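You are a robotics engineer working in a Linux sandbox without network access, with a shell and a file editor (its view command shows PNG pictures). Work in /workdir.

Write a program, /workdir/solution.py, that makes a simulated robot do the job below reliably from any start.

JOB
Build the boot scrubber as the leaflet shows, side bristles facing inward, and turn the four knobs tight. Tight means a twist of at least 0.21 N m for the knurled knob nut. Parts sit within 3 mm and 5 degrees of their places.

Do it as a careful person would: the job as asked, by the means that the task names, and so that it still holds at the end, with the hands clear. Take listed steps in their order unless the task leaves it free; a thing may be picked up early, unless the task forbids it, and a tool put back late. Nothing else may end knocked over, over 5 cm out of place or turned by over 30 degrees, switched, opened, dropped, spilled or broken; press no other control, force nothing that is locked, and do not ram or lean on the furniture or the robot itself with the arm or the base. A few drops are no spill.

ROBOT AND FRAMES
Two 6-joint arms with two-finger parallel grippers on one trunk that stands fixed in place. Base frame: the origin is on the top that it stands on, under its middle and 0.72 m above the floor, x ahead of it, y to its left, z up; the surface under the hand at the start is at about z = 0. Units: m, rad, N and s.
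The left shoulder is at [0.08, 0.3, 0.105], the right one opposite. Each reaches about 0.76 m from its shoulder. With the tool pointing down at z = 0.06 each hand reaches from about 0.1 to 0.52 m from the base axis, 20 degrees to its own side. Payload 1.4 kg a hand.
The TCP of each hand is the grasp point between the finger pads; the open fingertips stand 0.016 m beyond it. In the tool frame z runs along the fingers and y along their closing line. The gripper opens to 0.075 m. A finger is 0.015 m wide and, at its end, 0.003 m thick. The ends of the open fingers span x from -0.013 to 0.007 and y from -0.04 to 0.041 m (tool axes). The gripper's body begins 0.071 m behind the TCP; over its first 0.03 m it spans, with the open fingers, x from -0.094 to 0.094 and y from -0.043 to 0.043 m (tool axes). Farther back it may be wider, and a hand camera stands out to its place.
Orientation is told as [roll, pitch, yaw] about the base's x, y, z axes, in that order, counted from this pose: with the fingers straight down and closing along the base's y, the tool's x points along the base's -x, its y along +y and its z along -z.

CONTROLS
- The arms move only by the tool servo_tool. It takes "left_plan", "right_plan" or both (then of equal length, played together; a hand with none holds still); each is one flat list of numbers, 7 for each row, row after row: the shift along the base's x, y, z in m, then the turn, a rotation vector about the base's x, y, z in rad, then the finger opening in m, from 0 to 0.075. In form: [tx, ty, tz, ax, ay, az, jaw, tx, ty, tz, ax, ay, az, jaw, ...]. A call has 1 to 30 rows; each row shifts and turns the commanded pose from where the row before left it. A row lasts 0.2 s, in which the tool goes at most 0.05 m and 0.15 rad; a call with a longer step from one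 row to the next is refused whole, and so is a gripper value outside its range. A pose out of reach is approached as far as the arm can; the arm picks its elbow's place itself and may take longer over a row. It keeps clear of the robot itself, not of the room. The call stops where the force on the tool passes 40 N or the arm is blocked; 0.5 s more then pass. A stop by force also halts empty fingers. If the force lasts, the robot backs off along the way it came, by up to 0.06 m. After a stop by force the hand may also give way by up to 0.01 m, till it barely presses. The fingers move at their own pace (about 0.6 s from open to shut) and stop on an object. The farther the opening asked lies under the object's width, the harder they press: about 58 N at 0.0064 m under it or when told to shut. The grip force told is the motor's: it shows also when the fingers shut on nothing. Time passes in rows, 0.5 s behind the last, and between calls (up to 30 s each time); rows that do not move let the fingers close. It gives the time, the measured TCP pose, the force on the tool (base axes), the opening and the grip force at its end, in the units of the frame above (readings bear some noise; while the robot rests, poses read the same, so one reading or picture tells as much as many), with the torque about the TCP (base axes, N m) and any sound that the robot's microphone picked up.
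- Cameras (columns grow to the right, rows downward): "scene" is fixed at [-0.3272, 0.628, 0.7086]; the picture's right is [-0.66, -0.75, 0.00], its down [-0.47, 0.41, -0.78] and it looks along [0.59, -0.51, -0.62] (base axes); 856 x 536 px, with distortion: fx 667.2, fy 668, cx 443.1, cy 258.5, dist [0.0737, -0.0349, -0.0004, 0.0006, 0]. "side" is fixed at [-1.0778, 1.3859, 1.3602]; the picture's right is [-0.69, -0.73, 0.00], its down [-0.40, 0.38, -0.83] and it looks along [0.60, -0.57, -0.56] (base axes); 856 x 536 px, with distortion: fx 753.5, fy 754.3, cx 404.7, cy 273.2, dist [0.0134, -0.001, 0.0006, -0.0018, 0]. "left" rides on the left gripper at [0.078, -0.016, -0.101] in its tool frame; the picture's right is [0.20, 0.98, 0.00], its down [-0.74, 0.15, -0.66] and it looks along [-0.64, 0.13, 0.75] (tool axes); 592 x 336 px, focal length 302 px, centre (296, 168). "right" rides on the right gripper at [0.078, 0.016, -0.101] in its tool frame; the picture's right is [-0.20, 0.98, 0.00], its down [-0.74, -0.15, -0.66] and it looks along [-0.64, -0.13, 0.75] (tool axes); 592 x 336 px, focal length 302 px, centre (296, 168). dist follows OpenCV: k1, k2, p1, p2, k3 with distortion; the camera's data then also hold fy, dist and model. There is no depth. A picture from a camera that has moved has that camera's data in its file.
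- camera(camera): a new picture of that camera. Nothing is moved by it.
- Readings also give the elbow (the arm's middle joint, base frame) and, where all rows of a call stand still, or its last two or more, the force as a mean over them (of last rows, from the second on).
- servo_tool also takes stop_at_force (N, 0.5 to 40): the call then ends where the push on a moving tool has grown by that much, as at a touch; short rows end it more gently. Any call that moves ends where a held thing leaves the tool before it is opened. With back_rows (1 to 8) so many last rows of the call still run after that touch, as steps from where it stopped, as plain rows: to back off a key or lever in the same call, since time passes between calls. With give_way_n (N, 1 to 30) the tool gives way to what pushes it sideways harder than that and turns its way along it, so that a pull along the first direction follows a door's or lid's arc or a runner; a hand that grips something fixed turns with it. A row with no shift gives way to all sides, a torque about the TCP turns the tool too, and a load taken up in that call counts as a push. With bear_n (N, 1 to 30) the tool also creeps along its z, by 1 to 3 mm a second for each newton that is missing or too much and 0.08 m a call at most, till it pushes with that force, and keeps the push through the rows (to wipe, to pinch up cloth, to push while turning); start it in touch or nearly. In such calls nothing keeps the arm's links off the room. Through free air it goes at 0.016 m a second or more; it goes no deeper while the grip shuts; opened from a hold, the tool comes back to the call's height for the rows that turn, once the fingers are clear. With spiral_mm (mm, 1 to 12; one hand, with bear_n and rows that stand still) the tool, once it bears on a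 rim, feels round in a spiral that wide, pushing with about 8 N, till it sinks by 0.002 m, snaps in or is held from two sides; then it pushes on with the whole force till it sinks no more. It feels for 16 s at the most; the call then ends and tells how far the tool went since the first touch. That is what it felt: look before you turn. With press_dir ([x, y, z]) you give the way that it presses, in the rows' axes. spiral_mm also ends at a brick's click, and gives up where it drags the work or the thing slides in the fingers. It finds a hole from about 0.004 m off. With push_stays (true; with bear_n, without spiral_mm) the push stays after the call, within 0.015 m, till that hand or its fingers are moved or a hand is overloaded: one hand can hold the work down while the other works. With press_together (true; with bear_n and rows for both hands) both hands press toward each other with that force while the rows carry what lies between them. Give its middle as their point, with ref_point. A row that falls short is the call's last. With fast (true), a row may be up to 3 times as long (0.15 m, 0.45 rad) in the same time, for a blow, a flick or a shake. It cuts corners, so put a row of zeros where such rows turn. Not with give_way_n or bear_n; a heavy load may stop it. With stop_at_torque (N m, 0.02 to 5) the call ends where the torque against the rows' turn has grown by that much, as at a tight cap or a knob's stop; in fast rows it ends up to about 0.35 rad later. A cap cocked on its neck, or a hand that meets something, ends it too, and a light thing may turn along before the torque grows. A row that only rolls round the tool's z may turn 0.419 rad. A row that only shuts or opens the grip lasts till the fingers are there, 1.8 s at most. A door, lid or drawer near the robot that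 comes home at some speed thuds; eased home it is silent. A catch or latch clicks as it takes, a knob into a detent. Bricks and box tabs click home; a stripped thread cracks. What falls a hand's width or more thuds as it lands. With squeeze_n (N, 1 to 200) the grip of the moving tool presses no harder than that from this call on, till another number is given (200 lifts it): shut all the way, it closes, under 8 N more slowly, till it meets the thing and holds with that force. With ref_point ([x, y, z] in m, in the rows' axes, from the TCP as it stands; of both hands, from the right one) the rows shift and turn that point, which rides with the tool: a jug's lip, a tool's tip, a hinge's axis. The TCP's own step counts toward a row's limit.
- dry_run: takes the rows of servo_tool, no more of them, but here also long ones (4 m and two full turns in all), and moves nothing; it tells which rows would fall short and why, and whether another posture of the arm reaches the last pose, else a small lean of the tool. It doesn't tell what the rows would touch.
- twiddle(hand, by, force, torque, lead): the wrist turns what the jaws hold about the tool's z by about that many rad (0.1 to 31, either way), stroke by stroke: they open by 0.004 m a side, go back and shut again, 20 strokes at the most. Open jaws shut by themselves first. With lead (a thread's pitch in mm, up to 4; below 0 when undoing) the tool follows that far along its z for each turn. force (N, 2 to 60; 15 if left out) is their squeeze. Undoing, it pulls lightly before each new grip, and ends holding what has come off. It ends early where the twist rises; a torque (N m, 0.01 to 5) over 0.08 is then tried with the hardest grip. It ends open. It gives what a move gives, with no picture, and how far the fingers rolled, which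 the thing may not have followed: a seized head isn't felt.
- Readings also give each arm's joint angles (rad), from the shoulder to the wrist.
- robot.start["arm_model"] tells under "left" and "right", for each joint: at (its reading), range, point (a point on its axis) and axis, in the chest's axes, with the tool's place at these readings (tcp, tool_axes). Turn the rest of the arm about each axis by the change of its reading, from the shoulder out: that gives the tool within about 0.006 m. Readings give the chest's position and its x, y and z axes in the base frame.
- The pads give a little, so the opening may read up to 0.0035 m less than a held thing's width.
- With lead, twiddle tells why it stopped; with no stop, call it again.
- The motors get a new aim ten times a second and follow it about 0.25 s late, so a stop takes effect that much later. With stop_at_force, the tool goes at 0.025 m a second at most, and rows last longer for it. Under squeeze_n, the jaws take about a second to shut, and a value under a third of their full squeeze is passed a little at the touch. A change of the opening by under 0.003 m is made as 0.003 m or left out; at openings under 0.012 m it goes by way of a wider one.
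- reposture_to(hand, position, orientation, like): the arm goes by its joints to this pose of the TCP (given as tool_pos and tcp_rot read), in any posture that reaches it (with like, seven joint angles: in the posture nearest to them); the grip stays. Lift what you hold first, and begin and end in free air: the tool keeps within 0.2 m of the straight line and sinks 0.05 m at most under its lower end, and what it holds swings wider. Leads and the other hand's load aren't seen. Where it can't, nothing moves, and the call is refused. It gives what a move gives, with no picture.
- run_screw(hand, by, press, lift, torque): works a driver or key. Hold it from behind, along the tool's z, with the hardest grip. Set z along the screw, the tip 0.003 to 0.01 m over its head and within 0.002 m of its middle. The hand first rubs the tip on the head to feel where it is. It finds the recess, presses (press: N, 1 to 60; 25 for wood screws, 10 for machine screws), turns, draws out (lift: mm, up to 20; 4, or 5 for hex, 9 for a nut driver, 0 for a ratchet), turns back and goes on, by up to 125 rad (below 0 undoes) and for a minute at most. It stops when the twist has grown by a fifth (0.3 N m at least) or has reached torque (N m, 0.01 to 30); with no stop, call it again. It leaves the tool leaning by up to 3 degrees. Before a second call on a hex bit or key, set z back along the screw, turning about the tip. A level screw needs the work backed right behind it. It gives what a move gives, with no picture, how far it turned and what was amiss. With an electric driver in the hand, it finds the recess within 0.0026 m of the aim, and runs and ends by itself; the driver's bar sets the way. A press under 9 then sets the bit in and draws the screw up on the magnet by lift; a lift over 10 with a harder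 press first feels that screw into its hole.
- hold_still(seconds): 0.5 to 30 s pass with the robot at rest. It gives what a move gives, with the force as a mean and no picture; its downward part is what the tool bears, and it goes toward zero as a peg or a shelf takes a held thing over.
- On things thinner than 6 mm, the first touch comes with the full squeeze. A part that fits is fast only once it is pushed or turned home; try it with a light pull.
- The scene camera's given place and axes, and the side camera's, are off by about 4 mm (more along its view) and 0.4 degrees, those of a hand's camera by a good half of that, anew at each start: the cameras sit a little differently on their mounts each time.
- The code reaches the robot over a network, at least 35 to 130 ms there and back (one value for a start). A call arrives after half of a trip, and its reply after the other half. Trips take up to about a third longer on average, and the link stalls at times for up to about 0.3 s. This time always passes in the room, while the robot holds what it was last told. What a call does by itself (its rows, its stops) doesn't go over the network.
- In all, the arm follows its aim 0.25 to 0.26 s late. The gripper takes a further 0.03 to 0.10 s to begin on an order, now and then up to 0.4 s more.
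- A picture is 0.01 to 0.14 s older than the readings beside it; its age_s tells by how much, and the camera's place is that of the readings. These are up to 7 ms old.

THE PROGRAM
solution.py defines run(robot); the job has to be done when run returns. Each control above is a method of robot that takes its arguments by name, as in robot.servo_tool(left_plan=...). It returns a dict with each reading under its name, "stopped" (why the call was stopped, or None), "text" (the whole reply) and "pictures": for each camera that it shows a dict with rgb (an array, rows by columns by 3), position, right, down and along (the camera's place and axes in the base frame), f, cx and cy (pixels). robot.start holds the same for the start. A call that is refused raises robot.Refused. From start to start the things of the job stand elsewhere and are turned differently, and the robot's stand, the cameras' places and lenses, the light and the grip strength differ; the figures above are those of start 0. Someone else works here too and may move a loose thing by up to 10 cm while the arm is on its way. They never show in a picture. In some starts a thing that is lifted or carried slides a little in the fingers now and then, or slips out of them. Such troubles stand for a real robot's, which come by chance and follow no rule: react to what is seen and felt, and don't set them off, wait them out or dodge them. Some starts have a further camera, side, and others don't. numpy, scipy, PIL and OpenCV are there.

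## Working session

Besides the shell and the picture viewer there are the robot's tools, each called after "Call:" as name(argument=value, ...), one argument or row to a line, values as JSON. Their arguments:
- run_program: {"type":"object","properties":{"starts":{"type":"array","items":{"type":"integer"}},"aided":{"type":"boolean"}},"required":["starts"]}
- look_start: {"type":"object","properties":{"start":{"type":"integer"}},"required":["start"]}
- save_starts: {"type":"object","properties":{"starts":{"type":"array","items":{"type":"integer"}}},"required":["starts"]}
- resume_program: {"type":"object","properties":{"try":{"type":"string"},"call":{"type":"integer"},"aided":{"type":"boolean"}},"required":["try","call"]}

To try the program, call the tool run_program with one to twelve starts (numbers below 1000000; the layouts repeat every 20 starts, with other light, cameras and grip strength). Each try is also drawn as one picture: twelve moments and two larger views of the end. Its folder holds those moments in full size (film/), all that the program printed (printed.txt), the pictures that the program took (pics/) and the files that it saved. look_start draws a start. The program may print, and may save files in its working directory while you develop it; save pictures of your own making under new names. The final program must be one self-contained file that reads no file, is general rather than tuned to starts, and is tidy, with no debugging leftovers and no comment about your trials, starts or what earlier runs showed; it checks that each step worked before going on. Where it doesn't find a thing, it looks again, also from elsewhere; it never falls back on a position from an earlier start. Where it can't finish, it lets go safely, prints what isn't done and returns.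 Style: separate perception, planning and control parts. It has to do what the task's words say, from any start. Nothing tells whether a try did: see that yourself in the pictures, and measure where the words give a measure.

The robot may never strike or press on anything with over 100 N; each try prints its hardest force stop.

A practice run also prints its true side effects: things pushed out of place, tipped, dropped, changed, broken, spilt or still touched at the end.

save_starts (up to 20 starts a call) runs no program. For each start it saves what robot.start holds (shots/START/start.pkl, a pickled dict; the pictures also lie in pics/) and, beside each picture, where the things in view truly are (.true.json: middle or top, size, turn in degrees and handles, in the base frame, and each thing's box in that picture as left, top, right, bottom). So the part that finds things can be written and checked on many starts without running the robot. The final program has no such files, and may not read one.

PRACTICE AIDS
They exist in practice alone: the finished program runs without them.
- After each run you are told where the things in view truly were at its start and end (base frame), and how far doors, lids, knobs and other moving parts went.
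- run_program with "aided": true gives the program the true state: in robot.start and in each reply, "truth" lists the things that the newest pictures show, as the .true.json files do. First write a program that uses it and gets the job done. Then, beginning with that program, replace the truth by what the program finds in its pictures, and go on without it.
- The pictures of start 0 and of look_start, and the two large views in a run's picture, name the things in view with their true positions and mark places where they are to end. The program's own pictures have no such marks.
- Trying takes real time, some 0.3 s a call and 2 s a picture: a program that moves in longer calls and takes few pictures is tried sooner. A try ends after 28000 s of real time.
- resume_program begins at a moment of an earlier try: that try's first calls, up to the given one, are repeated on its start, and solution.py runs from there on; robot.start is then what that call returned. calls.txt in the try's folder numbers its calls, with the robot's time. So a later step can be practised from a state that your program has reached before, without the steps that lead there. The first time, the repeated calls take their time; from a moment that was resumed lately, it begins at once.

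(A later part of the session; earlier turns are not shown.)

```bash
        note('shut', arm.opening / MM, grasp.width / MM)  #DBG
        arm.load, arm.held = part, inverse(grasp.pose)
        if part.kind in (SOLE, BLUE_SIDE) and abs(carry(stop.pose, part.kind.shape.corners)[:, 2].min() - BOARD_TOP) < 1 * MM:
            self.scene.vacant += [part.middle[:2]] * all(np.linalg.norm(part.middle[:2] - at) > 0.03 for at in self.scene.vacant)
        arm.go(arm.reach.hover(tool, 0.04, 0.06), step=0.02)
        self.feel(arm, grasp.width)
        self.see_load(arm, arm.look(), 2.0)

    def feel(self, arm, width):
        if not width - 7 * MM < arm.opening < width + 4 * MM:
            raise Setback(f"the {arm.load.kind.name} isn't in the fingers as it should be")

    def see_load(self, arm, view, doubt=1.0):
        """Measures how the part lies in the fingers."""
        part, tool = arm.load, arm.pose
        prior = spread_about(np.eye(4), arm.held, doubt * np.array([1.5, 0.7, 1.5]), doubt * np.array([0.8, 2, 0.8]))
        fit = locate(part.kind, tool @ arm.held, prior, [view], self.scene.bodies(part))
        if fit.support < 0.55:
            fit = max(fit, locate(part.kind, tool @ arm.held, 9 * prior, [view], self.scene.bodies(part), 25), key=lambda fit: fit.support)
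        note('  load', part.kind.name, round(fit.support, 2), round(fit.amount), to_twist(inverse(tool) @ fit.pose @ inverse(arm.held)) / SC)  #DBG
        if fit.support < 0.4:
            raise Setback(f"the {part.kind.name} doesn't show in the fingers")
        part.pose, arm.held = fit.pose, inverse(tool) @ fit.pose
        view.riders.append(part.body)

    def measure(self, arm):
        """The motion from where the held part seems to be to where it is, and that true pose."""
        view = arm.look()
        self.see_load(arm, view)
        correction = self.scout.base_in(arm, view, arm.load)
        return correction, correction @ arm.load.pose

    def release(self, arm):
        part = arm.load
        part.pose = arm.pose @ arm.held
        arm.grip(arm.opening + 2 * RELEASE_GAP + 1.5 * MM)
        arm.load = None
        return part

    def set_down(self, arm, stop):
        arm.travel(arm.reach.hover(stop.tool, 0.04, 0.06), self.scene.terrain(arm.load))
        self.see_load(arm, arm.look())
        tool = stop.pose @ inverse(arm.held)
        arm.settle(shift(z=0.008) @ tool, step=0.02)
        arm.go(tool, step=0.004, touching=True)
        part = self.release(arm)
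        arm.go(drawn_back(tool, 0.02), arm.reach.hover(tool, 0.04, 0.06), step=0.02)
        part.pose = toppled(part.kind, stop.pose)
        if not self.scout.confirm(arm, part, arm.look()):
            self.scout.lose(part)
            raise Setback(f"the {part.kind.name} didn't stay where it was set down")
        part.pose = settled(part.kind, part.pose)

    # ---- fitting

    def line_up(self, arm, target, tolerance):
        """Brings the held part to a pose over the base. Gives the tool's pose for that, and the correction of `measure`."""
        kind = arm.load.kind
        marks = kind.holes if len(kind.holes) else kind.shape.box
        for attempt in range(5):
            correction, pose = self.measure(arm)
            goal = inverse(correction) @ target @ inverse(arm.held)
            misses = carry(pose, marks) - carry(target, marks)
            note('  line', (misses[[0, -1]] / MM).round(1).tolist(), rotation_vector(pose[:3, :3] @ target[:3, :3].T) / DEG)  #DBG
            if np.linalg.norm(misses[:, :2], axis=1).max() < tolerance and np.abs(misses[:, 2]).max() < 2 * MM:
                break
            arm.settle(goal, step=0.02)
        return goal, correction

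    def enter(self, arm, stop):
        """Gets the held part started on its studs or between its ribs. Gives the motion that corrects the tool's poses."""
        kind = arm.load.kind
        entry = shift(z=kind.entry - stop.pose[2, 3]) @ stop.pose
        least, depth = (0.012, self.PECK) if len(kind.holes) else (0.035, entry[2, 3] - stop.pose[2, 3] + 1 * MM)
        depth, enough = (7 * MM, 1.5 * MM) if kind is NUT else (depth, depth / 2)
        arm.travel(arm.reach.hover(entry @ inverse(arm.held), least, 0.05), self.scene.terrain(arm.load))
        correction, _ = self.measure(arm)
        arm.settle(inverse(correction) @ shift(z=self.CLEARANCE) @ entry @ inverse(arm.held), step=0.02)
        for offset in self.PECK_OFFSETS:
            target = shift(*np.multiply(offset, MM), self.CLEARANCE) @ entry
            goal, correction = self.line_up(arm, target, (0.6 if kind.phases else 0.9) * MM)
            arm.go(shift(z=-self.CLEARANCE - depth) @ goal, step=0.004, touching=True)
            felt = carry(correction @ arm.pose @ arm.held, kind.holes if len(kind.holes) else np.zeros((1, 3)))  #DBG
            pose = self.measure(arm)[1]
            reached = kind.entry - carry(pose, kind.holes if len(kind.holes) else np.zeros((1, 3)))[:, 2].max()
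            note('peck', kind.name, np.round(offset, 1), 'seen', round(reached / MM, 1), 'felt', (kind.entry - felt[:, 2]) / MM, 'at', (pose[:2, 3] - entry[:2, 3]) / MM)  #DBG
            if reached > enough:
                return correction
            arm.go(shift(z=2 * MM) @ goal, step=0.008)
        raise Setback(f"the {kind.name} doesn't go on")

    def fit_on(self, arm, stop):
        correction = self.enter(arm, stop)
        tool = inverse(correction) @ stop.pose @ inverse(arm.held)
        arm.go(tool, step=0.012, touching=True)
        note('seat', to_twist(inverse(tool) @ arm.pose) / SC)  #DBG
        if (arm.pose - tool)[2, 3] > 8 * MM:
            raise Setback(f"the {arm.load.kind.name} sticks on its way down")
        part = self.release(arm)
        part.pose = shift(z=stop.seat[2, 3] - stop.pose[2, 3]) @ stop.pose
        arm.go(shift(z=0.015) @ tool, step=0.012, touching=True)
        view = arm.look()
        arm.go(shift(z=part.kind.entry - stop.pose[2, 3] + (0.012 if len(part.kind.holes) else 0.05)) @ tool, step=0.025, touching=True)
        self.verify(arm, part, view)

    def verify(self, arm, part, view):
        """Makes sure that a part lies at the seat that it was let go over."""
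        view.pose = self.scout.base_in(arm, view) @ view.pose
        prior = spread_about(frame(part.middle), part.pose, (1.5, 1.5, 4), (2, 2, 1))
        fit = locate(part.kind, part.pose, prior, [view], self.scene.bodies(part))
        distance, angle = gap(fit.pose, part.pose)
        note('VERIFY', part.kind.name, round(fit.support, 2), round(fit.amount), (fit.pose - part.pose)[:3, 3] / MM, round(angle / DEG, 1))  #DBG
        if fit.support < 0.4:
            self.scout.lose(part)
            raise Setback(f"the {part.kind.name} doesn't show on its seat")
        if distance > 3 * MM or angle > 5 * DEG:
            part.pose = fit.pose
            raise Setback(f"the {part.kind.name} isn't down on its seat")
        part.fitted = True

    # ---- knobs

    def swing(self, arm, tool, axis, angle, rise=0.0, **options):
        """Turns the tool about the upright through a point, and gives the pose that it is sent to."""
        poses = [shift(z=rise * share) @ turn_about(axis, UP * angle * share) @ tool
                 for share in np.linspace(0, 1, int(abs(angle) / 0.15) + 2)[1:]]
        stop = arm.move(*poses, **options)
        return poses[-1], stop

    def start_knob(self, arm, stop):
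        """Turns the held knob onto its thread, and lets go of it once it holds against a pull."""
        for _ in range(3):
            correction = self.enter(arm, stop)
            free = inverse(correction) @ stop.pose @ inverse(arm.held)
            axis = (free @ arm.held)[:3, 3]
            tool, _ = self.swing(arm, shift(z=-7 * MM) @ free, axis, -FIRST_TURN, touching=True)
            arm.go(shift(z=13 * MM) @ tool, step=0.004, touching=True)
            height = self.measure(arm)[1][2, 3] - NUT.entry
            note('pull', height / MM, (arm.pose @ arm.held)[2, 3] / MM)  #DBG
            if height < 0:
                arm.go(shift(z=4 * MM) @ tool, step=0.004, touching=True)
                part = self.release(arm)
                part.pose, part.fitted = frame([*stop.seat[:2, 3], NUT.entry - 3.5 * MM]), True
                arm.grip(KNOB_OPENING)
                arm.go(arm.reach.hover(arm.pose, 0.015, 0.04), step=0.02)
                return
            arm.go(arm.reach.hover(arm.pose, 0.008, 0.02), step=0.01)
        raise Setback("the knob doesn't take the thread")

    def see_knob(self, arm, knob):
        """Where the hand's camera has a knob on its stud, in terms of the arm's own poses."""
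        view = arm.look()
        fit = locate(NUT, knob.pose, spread((2, 2, 2), (0.7, 0.7, 0)), [view], self.scene.bodies(knob))
        true = self.scout.base_in(arm, view) @ fit.pose
        note('knob', round(fit.support, 2), round(fit.amount), (fit.pose - knob.pose)[:3, 3] / MM, 'true', true[:3, 3] / MM)  #DBG
        if fit.support < 0.4:
            knob.fitted = False
            self.scout.lose(knob)
            raise Setback("the knob isn't on its stud")
        knob.pose = shift(z=true[2, 3] - knob.pose[2, 3]) @ knob.pose
        return fit.pose[:3, 3]

    def tighten(self, knob):
        seat = frame([*knob.pose[:2, 3], NUT.seats[0][2, 3]])
        stroke = longest_stroke([arm.reach for arm in self.arms], seat, self.scene.terrain(knob))
        if stroke is None:
            raise Failure("a knob is out of reach")
        arm = self.arm_of(stroke.reach)
        note('stroke', arm.side, NUT.grasps.index(stroke.grasp), stroke.first / DEG, stroke.angle / DEG)  #DBG
        arm.jaw = KNOB_OPENING
        axis = knob.pose[:3, 3]
        arm.travel(arm.reach.hover(level(*axis, stroke.first) @ stroke.grasp.pose, 0.018, 0.04), self.scene.terrain())
        for count in range(int(16 * 2 * np.pi / stroke.angle)):
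            if count % 4 == 0:
                axis = self.see_knob(arm, knob)
            tool = level(*axis, stroke.first) @ stroke.grasp.pose
            arm.settle(tool, step=0.015)
            arm.grip(0, squeeze_n=self.TURNING_GRIP)
            fall = PITCH * stroke.angle / (2 * np.pi)
            end, stop = self.swing(arm, tool, axis, -stroke.angle, -fall, touching=True, stop_at_torque=self.TORQUE)
            lag = rotation_vector(arm.pose[:3, :3] @ end[:3, :3].T)
            note('turn', count, stop, 'lag', lag / DEG, 'off', (arm.pose @ inverse(stroke.grasp.pose))[:3, 3] / MM - axis / MM, 'M', arm.reading('wrist_torque'), 'jt', jt(arm), 'open', arm.opening / MM)  #DBG
            arm.grip(KNOB_OPENING)
            if stop:
                self.see_knob(arm, knob)
                if knob.pose[2, 3] < seat[2, 3] + 2 * MM:
                    self.tight.append(knob)
                    arm.go(arm.reach.hover(arm.pose, 0.018, 0.04), step=0.02)
                    return
            turned = stroke.angle - lag[2]
            axis = axis - UP * PITCH * turned / (2 * np.pi)
            knob.pose = shift(z=-PITCH * turned / (2 * np.pi)) @ knob.pose
            self.swing(arm, level(*axis, stroke.first - turned) @ stroke.grasp.pose, axis, turned)
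        raise Setback("the knob doesn't get tight")

    TURNING_GRIP, TORQUE = 30, 0.4

    # ---- the whole

    def advance(self, kind):
        """Takes a part of a kind, and fits it or sets it down where it can be taken better."""
        scene = self.scene
        if scene.missing() and (self.scout.interest.max() > 0.5 or not scene.loose(kind)):
            self.scout.find_missing(2 if scene.loose(kind) else 3)
        loose = scene.loose(kind)
        if not loose:
            raise Failure(f"no further {kind.name} was found")
        staged = [part for part in loose if part.staged]
        transfer = Transfer(kind, scene.open_seats(kind), scene.terrain(*staged), scene.vacant)
        choice = transfer.choose([arm.reach for arm in self.arms], loose, [scene.terrain(part) for part in loose])
        if choice is None:
            for part in loose:
                self.scout.lose(part)
            raise Setback(f"no way was found to take a {kind.name} to its seat")
        part, reach, grasp, stop = choice
        arm = self.arm_of(reach)
        note('PICK', arm.side, describe(part), 'grasp', kind.grasps.index(grasp), 'cost', round(transfer.cost, 1), round(stop.cost, 1))  #DBG
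        self.pick(arm, part, grasp, stop)
        transfer.terrain = scene.terrain(part)
        stop = transfer.destination(reach, Grasp(inverse(arm.held), grasp.width, precise=grasp.precise))
        if np.isinf(stop.cost):
            raise Setback(f"the {kind.name} can't be brought anywhere as it is held")
        note('TO', stop.seat is not None, stop.pose[:3, 3] / MM, round(stop.cost, 1))  #DBG
        if stop.seat is None:
            self.set_down(arm, stop)
            part.staged = True
        elif kind is NUT:
            self.start_knob(arm, stop)
        else:
            self.fit_on(arm, stop)

    def recover(self):
        """Frees the hands after a setback."""
        for arm in self.arms:
            if arm in self.scout.parked:
                continue
            if arm.load:
                part = arm.load
                arm.move(arm.reach.hover(arm.pose, 0.01, 0.06), step=0.02)
                part.pose = arm.pose @ arm.held
                if arm.opening > 1.5 * MM:
                    transfer = Transfer(part.kind, self.scene.open_seats(part.kind), self.scene.terrain(part), self.scene.vacant)
                    stop = transfer.nearest_stage(arm.reach, Grasp(inverse(arm.held), arm.opening))
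                    arm.travel(arm.reach.hover(stop.tool, 0.04, 0.06), transfer.terrain)
                    arm.move(shift(z=2 * MM) @ stop.tool, step=0.012, touching=True)
                self.release(arm)
                self.scout.lose(part)
            arm.move(arm.reach.hover(arm.pose, 0.01, 0.06), step=0.02)

    def loose_knobs(self):
        return [part for part in self.scene.parts if part.kind is NUT and part.fitted and part not in self.tight]

    def build(self):
        if self.scene.base is None:  #DBG
            self.scout.find_base(); checkpoint(self)  #DBG
        if not self.scene.parts:  #DBG
            self.scout.find_missing(3)  #DBG
        #REL self.scout.find_base()
        #REL self.scout.find_missing(3)
        for kind in KINDS:
            for _ in range(self.ATTEMPTS * len(kind.seats)):
                checkpoint(self)  #DBG
                try:
                    if self.loose_knobs():
                        self.tighten(self.loose_knobs()[0])
                    elif self.scene.open_seats(kind):
                        self.advance(kind)
                    else:
                        break
                except Setback as setback:
                    print(f"{setback}; trying again")
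                    note('SETBACK', setback)  #DBG
                    self.recover()
            else:
                raise Failure(f"the {kind.name}s couldn't all be fitted")
        for arm in self.arms:
            self.scout.park(arm)


def run(robot):
    builder = Builder(robot)
    try:
        builder.build()
        print("The boot scrubber is built and its four knobs are tight.")
    except Failure as failure:
        print(f"Not done: {failure}.")
EOF
python - <<'EOF'
p='/workdir/src/e_kin.py'; s=open(p).read()
s=s.replace('''        self.chain = chain
        self.values''','''        self.chain = chain
        self.forget()

    def forget(self):
        self.values''')
s=s.replace('''    def torques(self''','''    @property
    def yaw(self):
        """By how much the whole arm is turned against its readings."""
        return self.values[14] + self.values[0] * self.chain.axes[0, 2]

    def torques(self''')
open(p,'w').write(s)
p='/workdir/src/d_kit.py'; s=open(p).read()
s=s.replace("    fitted: bool = False\n","    fitted: bool = False\n    staged: bool = False\n")
s=s.replace('''def grasps(point''','''def toppled(kind, pose):
    """Where a part comes to lie that is let go at a pose in which it leans."""
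    ups = np.array([(pose @ symmetry)[:3, :3] @ way.pose[2, :3] for way in kind.rests if way.leans for symmetry in kind.symmetries])
    up, corners = ups[ups[:, 2].argmax()], carry(pose, kind.shape.corners)
    pivot = corners[corners[:, 2] < corners[:, 2].min() + 1 * MM].mean(0)
    return turn_about(pivot, unit(np.cross(up, UP)) * np.arccos(min(up[2], 1))) @ pose


def grasps(point''')
open(p,'w').write(s)
p='/workdir/src/b_shapes.py'; s=open(p).read()
s=s.replace("RIB_TOP = 18\n","RIB_TOP = 18\nPITCH = 1 * MM\n")
open(p,'w').write(s)
p='/workdir/src/g_transfer.py'; s=open(p).read()
s=s.replace('''        if self.remaining is None and np.isinf(stop.cost):
            self.rate_stages({(reach, other): 0.0 for other in self.kind.grasps})
        return stop if self.remaining is None else min(stop, self.putting(reach, grasp), key=lambda stop: stop.cost)
''','''        return stop if self.remaining is None else min(stop, self.putting(reach, grasp), key=lambda stop: stop.cost)

    def nearest_stage(self, reach, grasp):
        """The easiest way to be rid of the part that leaves it where it can be taken again."""
        self.rate_stages({(reach, other): 0.0 for other in self.kind.grasps})
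        return self.putting(reach, grasp)
''')
s=s.replace("        self.lay_out_stages()\n","        self.lay_out_stages()\n")
open(p,'w').write(s)
EOF
cat > dev/harness.py <<'EOF'

# ---- development harness (not part of the final program) ----
import pickle, time, traceback, os, glob, json
np.set_printoptions(linewidth=200, suppress=True, precision=1)
SC = np.array([MM] * 3 + [DEG] * 3)
def note(*a):
    with open('notes.txt', 'a') as f: print(f'[{REC.n:4d} {REC.clock:6.1f} {time.process_time():4.0f}]', *a, file=f)
def describe(p):
    return f"{p.kind.name} {p.middle / MM} yaw {heading(p.pose) / DEG:.0f} tilt {np.arccos(np.clip(p.pose[2, 2], -1, 1)) / DEG:.0f}"
def jt(a):
    tool, pts, axes = a.calibration.chain.forward(a.joints)
    F, M = a.reading('wrist_force'), a.reading('wrist_torque')
    return np.round(((M + np.cross(tool[:3, 3] - pts, F)) * axes).sum(1), 2).tolist()
def strip(r):
    r = dict(r)
    if 'pictures' in r: r['pictures'] = {c: {k: v for k, v in P.items() if k != 'rgb'} for c, P in r['pictures'].items()}
    return r
class Recorder:
    def __init__(s, robot, start=None, n=0):
        global REC
        REC = s; s.robot = robot; s.start = start or robot.start; s.Refused = robot.Refused; s.n = n; s.clock = 0
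        s.f = open('rec.pkl', 'wb'); pickle.dump(('start', {}, strip(s.start)), s.f)
        for i in range(n): pickle.dump(('skipped', {}, {}), s.f)
        s.f.flush()
    def __getattr__(s, name):
        def call(**kw):
            s.n += 1
            try: r = getattr(s.robot, name)(**kw)
            except s.Refused as e:
                pickle.dump((name, kw, dict(refused=str(e))), s.f); s.f.flush(); note('REFUSED', e); raise
            s.clock = r.get('clock', s.clock)
            extra = [l for l in r['text'].split('\n') if l and not l.startswith(('left', 'right', 'clock', 'chest', 'head pan'))] if name != 'camera' else ''
            if extra: note('TEXT', extra)
            pickle.dump((name, kw, strip(r)), s.f); s.f.flush()
            return r
        return call
def state_of(b):
    sc = b.scene
    return dict(n=REC.n, readings=strip(b.link.readings), base=sc.base, leaflet=sc.leaflet, vacant=sc.vacant, interest=b.scout.interest,
                parts=[(KINDS.index(p.kind), p.pose, p.fitted, p.staged, p in b.tight) for p in sc.parts],
                arms=[(a.calibration.values, a.calibration.covariance, a.calibration.sightings, a.aim, a.jaw, a in b.scout.parked) for a in b.arms])
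def restore(b, S):
    sc = b.scene; sc.base, sc.leaflet, sc.vacant, b.scout.interest = S['base'], S['leaflet'], S['vacant'], S['interest']
    b.link.readings = S['readings']
    for k, pose, fitted, staged, tight in S['parts']:
        sc.parts.append(Part(KINDS[k], pose, fitted, staged)); b.tight += [sc.parts[-1]] * tight
    for a, (v, c, s, aim, jaw, parked) in zip(b.arms, S['arms']):
        a.calibration.values, a.calibration.covariance, a.calibration.sightings, a.aim, a.jaw = v, c, s, aim, jaw
        if parked: b.scout.parked.add(a)
def checkpoint(b):
    os.makedirs('ck', exist_ok=True); pickle.dump(state_of(b), open(f'ck/{REC.n}.pkl', 'wb')); note('checkpoint', REC.n)
    if os.path.exists('/workdir/dev/STOP'): raise SystemExit
_run, _Builder = run, Builder
def run(robot):
    global Builder
    try:
        if robot.start.get('clock', 0) > 0 or 'clock' not in robot.start:
            src, n = open('/workdir/dev/RESUME').read().split(); src = glob.glob(f'/workdir/runs/{src}*')[0]
            start = pickle.load(open(src + '/start.pkl', 'rb')); rec = Recorder(robot, start, int(n))
            real = Link.picture; Link.picture = lambda s, c: start['pictures'][c]
            b = _Builder(rec); Link.picture = real
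            restore(b, pickle.load(open(f'{src}/ck/{n}.pkl', 'rb'))); Builder = lambda robot: b
        else:
            rec = Recorder(robot)
        pickle.dump(rec.start, open('start.pkl', 'wb'))
        _run(rec); note('END')
    except BaseException:
        note('CRASH', traceback.format_exc())
EOF
cat > dev/build.sh <<'EOF'
#!/bin/bash
# build.sh : development build with harness ; build.sh final : release build
cd /workdir
if [ "$1" = final ]; then cat src/[a-z]_*.py | grep -v '#DBG$' | sed 's/#REL //' > solution.py; else cat src/[a-z]_*.py dev/harness.py "${@/#/dev/}" > solution.py; fi
python -m py_compile solution.py && wc -l solution.py
EOF
bash dev/build.sh; python -m pyflakes solution.py 2>&1 | head; cat runs/011_start0/calls.txt | head -5
```

```text
1997 solution.py
python3.13: No module named pyflakes
1 1.2 s camera
2 1.2 s camera
3 2.6 s servo_tool
4 4.0 s servo_tool
5 6.2 s servo_tool
```

Call:
run_program(
  starts=[3],
)

```text
start 3: the program ran to its end; ended at 1275 s after 852 calls; force stops 0; side effects: none; picture: runs/012_start3/film.png
truly, at the start (base frame, m): scrubber base middle [0.325, 0.058, 0.064], turned -90.0 degrees; red sole brush middle [0.28, 0.233, 0.029], turned -90.0 degrees; red sole brush middle [0.28, 0.301, 0.029], turned -90.0 degrees; red sole brush middle [0.28, 0.369, 0.029], turned -90.0 degrees; scraper bar middle [0.28, 0.434, 0.023], turned 0.0 degrees; scraper bar middle [0.28, 0.49, 0.023], turned 0.0 degrees; spacer sleeve middle [0.411, 0.313, 0.021], turned 9.0 degrees; spacer sleeve middle [0.462, 0.486, 0.021], turned -3.0 degrees; spacer sleeve middle [0.485, 0.338, 0.021], turned 168.0 degrees; spacer sleeve middle [0.416, 0.253, 0.021], turned -20.0 degrees; blue side brush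 middle [0.28, -0.124, 0.025], turned -90.0 degrees; blue side brush middle [0.28, -0.204, 0.025], turned 90.0 degrees; yellow side brush middle [0.28, -0.284, 0.025], turned -90.0 degrees; yellow side brush middle [0.28, -0.364, 0.025], turned 90.0 degrees; knurled knob nut middle [0.452, -0.104, 0.022], turned 147.0 degrees; knurled knob nut middle [0.445, -0.202, 0.022], turned -90.0 degrees
truly, at the end (base frame, m): scrubber base middle [0.212, 0.007, 0.085], turned -145.0 degrees; red sole brush middle [0.252, 0.031, 0.048], turned -145.0 degrees; red sole brush middle [0.211, 0.003, 0.051], turned -145.0 degrees; red sole brush middle [0.171, -0.025, 0.054], turned -145.0 degrees; scraper bar middle [0.26, -0.065, 0.071], turned -145.0 degrees; scraper bar middle [0.163, 0.073, 0.051], turned -145.0 degrees; spacer sleeve middle [0.246, 0.131, 0.046], turned -59.0 degrees; spacer sleeve middle [0.468, -0.075, 0.009], turned -18.0 degrees; spacer sleeve middle [0.119, -0.026, 0.043], turned 44.0 degrees; spacer sleeve middle [0.342, -0.008, 0.066], turned -1.0 degrees; blue side brush middle [0.27, -0.165, 0.025], turned -85.0 degrees; blue side brush middle [0.28, -0.217, 0.025], turned 95.0 degrees; yellow side brush middle [0.279, -0.286, 0.025], turned -90.0 degrees; yellow side brush middle [0.279, -0.366, 0.025], turned 90.0 degrees; knurled knob nut middle [0.452, -0.108, 0.022], turned 147.0 degrees; knurled knob nut middle [0.445, -0.205, 0.022], turned -90.0 degrees
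the red sole brush isn't down on its seat; trying again
the left arm was stopped: stopped in row 5 (left hand): the held thing left the tool; the commanded pose is now the measured one; trying again
the scraper bar sticks on its way down; trying again
the sleeve isn't down on its seat; trying again
the sleeve sticks on its way down; trying again
the sleeve doesn't show on its seat; trying again
the sleeve isn't down on its seat; trying again
not where it was seen: sleeve; trying again
no way was found to take a sleeve to its seat; trying again
not where it was seen: sleeve; trying again
not where it was seen: sleeve; trying again
the sleeve has moved; trying again
the sleeve has moved; trying again
the sleeve has moved; trying again
the sleeve has moved; trying again
the sleeve isn't in the fingers as it should be; trying again
not where it was seen: sleeve; trying again
no way was found to take a sleeve to its seat; trying again
no way was found to take a sleeve to its seat; trying again
the right arm was stopped: stopped in row 2 (right hand): the arm was blocked; the commanded pose is now the measured one; trying again
```

```bash
cd /workdir/runs/012_start3; wc -l notes.txt; grep -v "travel\|checkpoint" notes.txt | cut -c1-170 | head -150
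```

```text
838 notes.txt
[   7    7.6    2] guess [330.  56.   0.] 0.0
[   9   12.3    3] sight left (np.float64(0.94), 342, array([-11.7,   3.3,  -4.1,   0.2,   2. ,   0.2]))
[  12   20.6    4] sight left (np.float64(0.84), 336, array([ 3. ,  4.3,  4.6, -0.3, -0.8,  0.5]))
[  14   25.2    5] sight left (np.float64(0.89), 349, array([-3.5, -2.5, -1.9,  0.1,  0.9, -0. ]))
[  17   37.4    7] sight left (np.float64(0.89), 551, array([-1. ,  0.7,  1.5,  0.2,  0.2,  0.3]))
[  19   42.1    8] sight left (np.float64(0.87), 575, array([0.2, 0.7, 0.5, 0. , 0.1, 0.1]))
[  21   46.0    9] sight left (np.float64(0.9), 427, array([-0.3, -0.6,  0.2, -0.3,  0.2, -0. ]))
[  23   51.2   10] sight left (np.float64(0.91), 541, array([ 0.1, -0. ,  0.2,  0.1, -0. ,  0.1]))
[  25   54.6   10] sight left (np.float64(0.9), 538, array([-1.4,  0.2, -0. ,  0.2,  0.1, -0.2]))
[  28   64.8   12] sight right (np.float64(0.92), 566, array([-7.2,  4.4, -5.5, -0.9,  0.8, -0.6]))
[  30   72.5   14] sight right (np.float64(0.83), 506, array([-1. , -2.5,  3.3,  1.2, -0.2, -0.1]))
[  32   76.3   14] sight right (np.float64(0.85), 343, array([ 0.2, -4.2,  0.5, -0.5,  0.3, -0.3]))
[  34   79.7   15] sight right (np.float64(0.87), 559, array([ 3. , -1.1, -0.1,  0.2, -0.1, -0.1]))
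[  36   86.5   16] sight right (np.float64(0.84), 470, array([-0.3, -0.9,  0.1,  0. ,  0. , -0.1]))
[  38   90.5   17] sight right (np.float64(0.91), 642, array([-1.2,  1. ,  0.2,  0.1,  0.5, -0. ]))
[  40   93.8   18] sight right (np.float64(0.86), 548, array([ 0. , -0.3, -0.2, -0.1,  0.4, -0.1]))
[  42   96.9   19] sight right (np.float64(0.93), 406, array([ 0.9, -1.8, -0.3, -0.4, -0.1, -0.3]))
[  42   96.9   19] cal [-0.2 -0.3 -0.6 -0.6 -0.1 -0.4  0.   0.1  0.1 -3.5  0.9 -1.9  0.3 -0.5  0.  -0.3 -0.7  0.8 -0.1  0.3  0.3]
[  42   96.9   19] cal [-0.2  0.3 -0.8  0.8 -1.4 -1.   0.   0.1  0.1  3.5 -0.9 -2.7 -0.3 -0.8 -0.  -2.   2.   1.9 -0.1 -0.   0.1]
[  42   96.9   19] base [325.1  59.2   0. ] 0.07888970056996122
[  75  169.6   54] find yellow side brush 0.57 0.88 yellow side brush [ 281.  -283.6   25.6] yaw -180 tilt 0
[  75  169.6   54] find blue side brush 0.55 0.86 blue side brush [ 280.4 -122.8   26.5] yaw -180 tilt 1
[  75  169.6   54] find sleeve 0.52 0.86 sleeve [410.4 314.8  23.6] yaw -2 tilt 1
[  75  169.6   54] find red sole brush 0.51 0.78 red sole brush [279.7 233.5  30.3] yaw 0 tilt 2
[  75  169.6   54] find red sole brush 0.49 0.78 red sole brush [279.4 370.1  31.6] yaw -0 tilt 2
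[  75  169.6   54] find sleeve 0.48 0.83 sleeve [461.5 487.4  24.3] yaw 0 tilt 0
[  75  169.6   54] find yellow side brush 0.46 0.85 yellow side brush [ 281.4 -364.3   26.2] yaw 0 tilt 1
[  75  169.6   54] find red sole brush 0.46 0.81 red sole brush [279.5 302.2  31.3] yaw -0 tilt 1
[  75  169.6   54] find sleeve 0.45 0.72 sleeve [484.6 339.6  23.1] yaw -0 tilt 1
[  75  169.6   54] find knob 0.45 0.75 knob [ 324.7 -444.2   13.7] yaw 24 tilt 1
[  75  169.6   54] find blue side brush 0.44 0.68 blue side brush [ 280.7 -201.9   26.8] yaw 0 tilt 4
[  75  169.6   54] find sleeve 0.43 0.86 sleeve [415.7 254.5  22.6] yaw -0 tilt 0
[  75  169.6   54] find scraper bar 0.42 0.69 scraper bar [278.8 491.5  27. ] yaw -0 tilt 1
[  75  169.6   54] find scraper bar 0.4 0.68 scraper bar [278.8 435.8  24.5] yaw -0 tilt 1
[  75  169.6   54] find knob 0.34 0.79 knob [ 452.4 -102.5   22.5] yaw -3 tilt 1
[  75  169.6   54] find knob 0.3 0.82 knob [ 445.9 -200.4   22.4] yaw 0 tilt 1
[  75  169.6   54] skip scraper bar 0.28 0.56 scraper bar [286.2 -75.1  19.5] yaw -180 tilt 12
[  75  169.6   54] skip scraper bar 0.27 0.58 scraper bar [285.8 -80.3  29.5] yaw 1 tilt 6
[  75  169.6   54] find knob 0.26 0.77 knob [ 452.9 -358.    22.5] yaw 16 tilt 2
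[  75  169.6   54] PICK left red sole brush [279.7 233.5  30.3] yaw 0 tilt 2 grasp 2 cost 0.2 0.1
[  77  187.3   54] confirm red sole brush 0.98 58 [-0.1  0.5 -0.1] [-0.6 -0.7 -0. ]
[  77  187.3   54] confirm red sole brush 0.99 98 [1.2 1.3 1. ] [-0.7 -0.2 -0. ]
[  79  188.7   54] confirm red sole brush 0.99 56 [ 0.1  0.6 -0.8] [-0.2 -0.7  0.1]
[  79  188.7   54] confirm red sole brush 0.99 82 [0.5 0.4 0.2] [-0.1 -0.1  0.1]
[  80  190.4   54] down [ 1.2 -0.5  0.5 -0.1 -0.1 -0.1]
[  81  191.9   54] shut 29.4 31.0
[  83  193.6   54]   load red sole brush 1.0 25 [-0.  -0.7 -0.5  0.3  1.  -0. ]
[  83  193.6   54] TO True [325.1 109.2  10. ] 0.1
[  85  197.0   55]   load red sole brush 1.0 25 [ 0.   0.1  0.1 -0.  -0.1  0.1]
[  85  197.0   55]    base 0.86 352 [-0.   0.2 -0.2  0.3  0.1 -0.1]
[  89  200.3   55]   load red sole brush 0.97 24 [-0.  -0.4 -0.5  0.1  0.6 -0.1]
[  89  200.3   55]    base 0.84 314 [ 0.2 -0.4  0.4  0.1  0.  -0.1]
[  89  200.3   55]   line [[-1.1, 0.1, -0.2], [-0.6, 0.2, -2.8]] [0.2 0.7 0. ]
[  93  203.0   55]   load red sole brush 1.0 25 [ 0.   0.4  0.  -0.2  0.1  0.1]
[  93  203.0   55]    base 0.84 314 [ 0.2 -0.3  0.2  0.1  0.  -0.1]
[  93  203.0   55]   line [[-0.8, 0.1, -0.4], [-0.8, 0.4, -0.3]] [0.2 0.  0.1]
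[  96  204.8   55]   load red sole brush 0.99 25 [-0.  -0.2 -0.1  0.1 -0.  -0. ]
[  96  204.8   55]    base 0.85 308 [ 0.8 -0.5  0.3  0.  -0.  -0. ]
[  96  204.8   55]   line [[-0.5, 0.4, 0.3], [-0.3, -0.6, 0.5]] [ 0.1 -0.  -0.3]
[  98  206.6   55]   load red sole brush 1.0 24 [ 0.   0.1  0.1 -0.1 -0.1 -0. ]
[  98  206.6   55]    base 0.83 298 [ 0.6 -0.7  0.1  0.   0.  -0.1]
[  98  206.6   55] peck red sole brush [0 0] seen 6.2 felt [6.4] at [-2.1 -0. ]
[  99  207.7   55] seat [ 1.5  1.2 -1.7  0.1 -0.2 -0.2]
[ 103  211.5   55]    base 0.84 323 [1.  0.1 0.2 0.1 0.  0.1]
[ 103  211.5   55] VERIFY red sole brush 0.99 58 [-0.4 -0.4  4.1] 1.2
[ 103  211.5   55] SETBACK the red sole brush isn't down on its seat
[ 104  212.8   55] PICK left red sole brush [325.  108.7  34.1] yaw -0 tilt 1 grasp 3 cost 0.3 0.2
[ 106  214.3   55] confirm red sole brush 0.97 49 [ 2.1 -0.3  0.9] [-0.2 -1.1  0. ]
[ 108  215.7   55] confirm red sole brush 0.96 48 [ 0.3  0.1 -0.6] [-0.2 -0.9  0. ]
[ 109  217.3   56] down [ 0.4  0.7 -1.3  0.3 -0.1 -0. ]
[ 110  218.7   56] shut 29.4 31.0
[ 112  220.4   56]   load red sole brush 1.0 29 [ 0.1 -1.   0.4  0.5  0.1 -0.1]
[ 112  220.4   56] TO True [325.1 109.2  10. ] 0.0
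[ 114  221.4   56]   load red sole brush 1.0 28 [ 0.   0.2  0.  -0.1  0.2  0.1]
[ 114  221.4   56]    base 0.84 357 [ 0.4 -0.3  0.4  0.2 -0.2 -0.1]
[ 117  223.8   56]   load red sole brush 0.99 28 [ 0.   0.4  0.  -0.2 -0.  -0.1]
[ 117  223.8   56]    base 0.82 309 [ 1.7  0.5  0.1  0.1 -0.1  0.1]
[ 117  223.8   56]   line [[-1.4, -0.1, 0.3], [-1.6, 0.3, 1.0]] [ 0.2 -0.2  0.2]
[ 121  226.5   56]   load red sole brush 0.99 28 [-0.  -0.1 -0.   0.  -0.2 -0. ]
[ 121  226.5   56]    base 0.83 305 [ 1.6  0.3  0.1  0.1 -0.1  0.1]
[ 121  226.5   56]   line [[1.0, -0.4, -0.2], [0.8, -0.4, 0.7]] [ 0.2 -0.2  0. ]
[ 123  227.6   56]   load red sole brush 1.0 28 [-0.1 -0.2 -0.3  0.1  0.1  0. ]
[ 123  227.6   56]    base 0.84 314 [ 1.9  0.6  0.3  0.1 -0.1  0.1]
[ 123  227.6   56]   line [[-0.7, -0.2, 0.3], [-0.1, -2.0, -0.7]] [-0.1  0.3 -0.5]
[ 127  230.3   56]   load red sole brush 0.98 28 [-0.1  0.  -0.3 -0.   0.4  0.1]
[ 127  230.3   56]    base 0.78 299 [ 1.5  0.1  0.2  0.1 -0.1  0.1]
[ 127  230.3   56]   line [[-0.9, 0.6, 0.5], [-0.7, 1.3, -1.2]] [-0.   0.5  0.2]
[ 129  231.3   56]   load red sole brush 0.99 28 [ 0.1  0.1  0.2 -0.  -0.4 -0.1]
[ 129  231.3   56]    base 0.82 311 [ 0.9 -0.3  0.3  0.1 -0.1 -0. ]
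[ 129  231.3   56]   line [[1.2, -0.1, -0.6], [0.8, 0.9, 0.4]] [-0.1 -0.3  0.2]
[ 132  234.0   56]   load red sole brush 1.0 27 [ 0.  -0.1  0.1  0.1 -0.2  0.1]
[ 132  234.0   56]    base 0.8 289 [ 1.5 -0.2  0.1  0.1 -0.1 -0. ]
[ 132  234.0   56] peck red sole brush [0 0] seen 4.4 felt [4.5] at [ 0.9 -0.3]
[ 134  235.6   56]   load red sole brush 0.99 28 [-0.1  0.2 -0.3 -0.1  0.6 -0. ]
[ 134  235.6   56]    base 0.81 311 [ 1.2 -0.1  0.5  0.1 -0.1 -0. ]
[ 134  235.6   56]   line [[-0.4, 0.8, 0.1], [0.0, -0.3, -0.9]] [ 0.5  0.4 -0.2]
[ 137  237.4   56]   load red sole brush 0.99 27 [ 0.  -0.   0.2  0.  -0.3 -0. ]
[ 137  237.4   57]    base 0.83 308 [ 1.8  0.4  0.4  0.1 -0.1  0.1]
[ 137  237.4   57]   line [[-0.2, 0.4, -0.7], [-0.2, -0.8, 0.6]] [-0.1 -0.4 -0.4]
[ 141  240.1   57]   load red sole brush 0.99 28 [ 0.  -0.3  0.1  0.1 -0.2 -0. ]
[ 141  240.1   57]    base 0.84 309 [ 1.8  0.4  0.2  0.1 -0.1  0.1]
[ 141  240.1   57]   line [[0.5, -0.8, 0.8], [0.1, -0.1, 2.2]] [-0.2 -0.4  0.2]
[ 144  242.0   57]   load red sole brush 1.0 28 [-0.  -0.1 -0.2  0.   0.   0. ]
[ 144  242.0   57]    base 0.83 308 [ 1.5 -0.   0.5  0.1 -0.1  0. ]
[ 144  242.0   57]   line [[0.2, -0.4, -0.5], [0.4, -0.9, -0.8]] [-0.1  0.1 -0.2]
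[ 146  243.0   57]   load red sole brush 0.99 28 [-0.  -0.1 -0.   0.  -0.1 -0.1]
[ 146  243.0   57]    base 0.84 313 [ 1.8  0.3  0.5  0.1 -0.1  0.1]
[ 146  243.0   57]   line [[0.3, -0.1, -0.5], [0.5, -1.1, -0.8]] [-0.   0.1 -0.3]
[ 149  245.8   57]   load red sole brush 1.0 28 [ 0.   0.2  0.2 -0.1 -0.2  0. ]
[ 149  245.8   57]    base 0.78 290 [ 1.6  0.4  0.2  0.1 -0.1  0.2]
[ 149  245.8   57] peck red sole brush [0 0] seen 4.0 felt [4.2] at [1.8 0.2]
[ 151  247.4   57]   load red sole brush 0.99 28 [ 0.   0.1  0.  -0.1 -0.1  0. ]
[ 151  247.4   57]    base 0.81 316 [ 1.2  0.1  0.4  0.1 -0.1  0.1]
[ 151  247.4   57]   line [[-2.3, 2.1, 0.8], [-2.3, 1.7, 1.1]] [ 0.3 -0.  -0. ]
[ 155  250.1   57]   load red sole brush 0.99 27 [-0.   0.3 -0.1 -0.2  0.1 -0.1]
[ 155  250.1   57]    base 0.85 307 [ 1.5  0.2  0.3  0.1 -0.1  0.1]
[ 155  250.1   57]   line [[0.2, -0.8, 1.0], [-0.0, -1.0, 2.4]] [ 0.1 -0.4 -0. ]
[ 159  252.8   57]   load red sole brush 0.99 27 [-0.  -0.4 -0.2  0.2  0.2  0.1]
[ 159  252.8   57]    base 0.85 306 [ 1.4  0.1  0.4  0.1 -0.1  0.1]
[ 159  252.8   57]   line [[-0.0, -0.5, -0.5], [0.4, -0.6, -2.5]] [-0.1  0.5 -0. ]
[ 161  253.8   57]   load red sole brush 0.99 28 [ 0.  -0.4  0.1  0.2 -0.2 -0.1]
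[ 161  253.8   57]    base 0.84 304 [ 1.1 -0.4  0.2  0.1 -0.1 -0. ]
[ 161  253.8   57]   line [[0.9, -0.2, 0.6], [0.9, 0.1, 0.6]] [-0.3 -0.1  0. ]
[ 163  254.8   57]   load red sole brush 0.98 27 [-0.   0.5 -0.1 -0.2  0.3  0.2]
[ 163  254.8   57]    base 0.82 311 [ 0.9 -0.4  0.2  0.1 -0.1 -0.1]
[ 163  254.8   57]   line [[0.2, 0.4, 1.0], [0.4, 0.2, 0.1]] [-0.1  0.3 -0.1]
[ 165  256.7   57]   load red sole brush 1.0 28 [ 0.  -0.4  0.2  0.2 -0.1 -0.1]
[ 165  256.7   57]    base 0.79 289 [ 1.5  0.   0.3  0.  -0.1  0. ]
[ 165  256.7   57] peck red sole brush [1.3 0. ] seen 4.5 felt [4.4] at [ 1.5 -0.2]
[ 166  257.7   57] seat [-1.4 -0.3 -2.7  0.3 -0.8 -0.2]
[ 170  261.6   58]    base 0.84 329 [ 0.8 -0.5  0.2  0.1 -0.1 -0.1]
[ 170  261.6   58] VERIFY red sole brush 0.99 51 [ 0.  -0.1  2. ] 0.2
[ 170  261.6   58] PICK left red sole brush [279.4 370.1  31.6] yaw -0 tilt 2 grasp 3 cost 0.4 0.3
[ 172  264.4   58] confirm red sole brush 0.99 48 [0.1 0.5 0. ] [-0.6 -0.1  0.3]
[ 172  264.4   58] confirm red sole brush 0.83 48 [ 0.1 -0.6 -0.2] [-5.3  0.  -0.3]
[ 172  264.4   58] confirm scraper bar 0.7 134 [1.  1.2 0.7] [ 0.  -1.3 -0. ]
[ 174  265.9   58] confirm red sole brush 0.99 49 [-0.   0.3  0.1] [ 0.  -0.   0.1]
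[ 174  265.9   58] confirm red sole brush 0.91 59 [ 0.  -0.8 -0. ] [-1.4  0.   0.4]
[ 174  265.9   58] confirm scraper bar 0.78 150 [ 1.4 -0.1  0.5] [1.5 0.5 0.2]
[ 175  267.6   58] down [-1.7 -0.6 -1.4  0.  -0.3 -0.2]
[ 176  269.1   58] shut 29.4 31.0
[ 178  270.8   58]   load red sole brush 0.99 27 [ 0.1 -0.6  0.5  0.3  0.2 -0.1]
[ 178  270.8   58] TO True [325.2   9.2  10. ] 0.1
[ 180  274.9   58]   load red sole brush 0.99 29 [-0.1 -0.7 -0.3  0.4  0.2  0.2]
[ 180  274.9   59]    base 0.89 300 [ 0.8  0.7  0.  -0.  -0.1  0. ]
[ 184  278.4   59]   load red sole brush 0.99 28 [-0.   0.6 -0.2 -0.3 -0.1  0.3]
[ 184  278.4   59]    base 0.81 198 [ 0.5 -0.3  0.7  0.1 -0.1 -0.1]
[ 184  278.4   59]   line [[0.5, 1.8, -2.8], [0.4, 1.0, -2.0]] [ 0.5 -0.1 -0.1]
[ 187  280.3   59]   load red sole brush 0.99 28 [-0.  -0.2 -0.1  0.1 -0.3 -0.2]
[ 187  280.3   59]    base 0.86 224 [ 0.6 -0.2  0.6 -0.  -0.1 -0.1]
```

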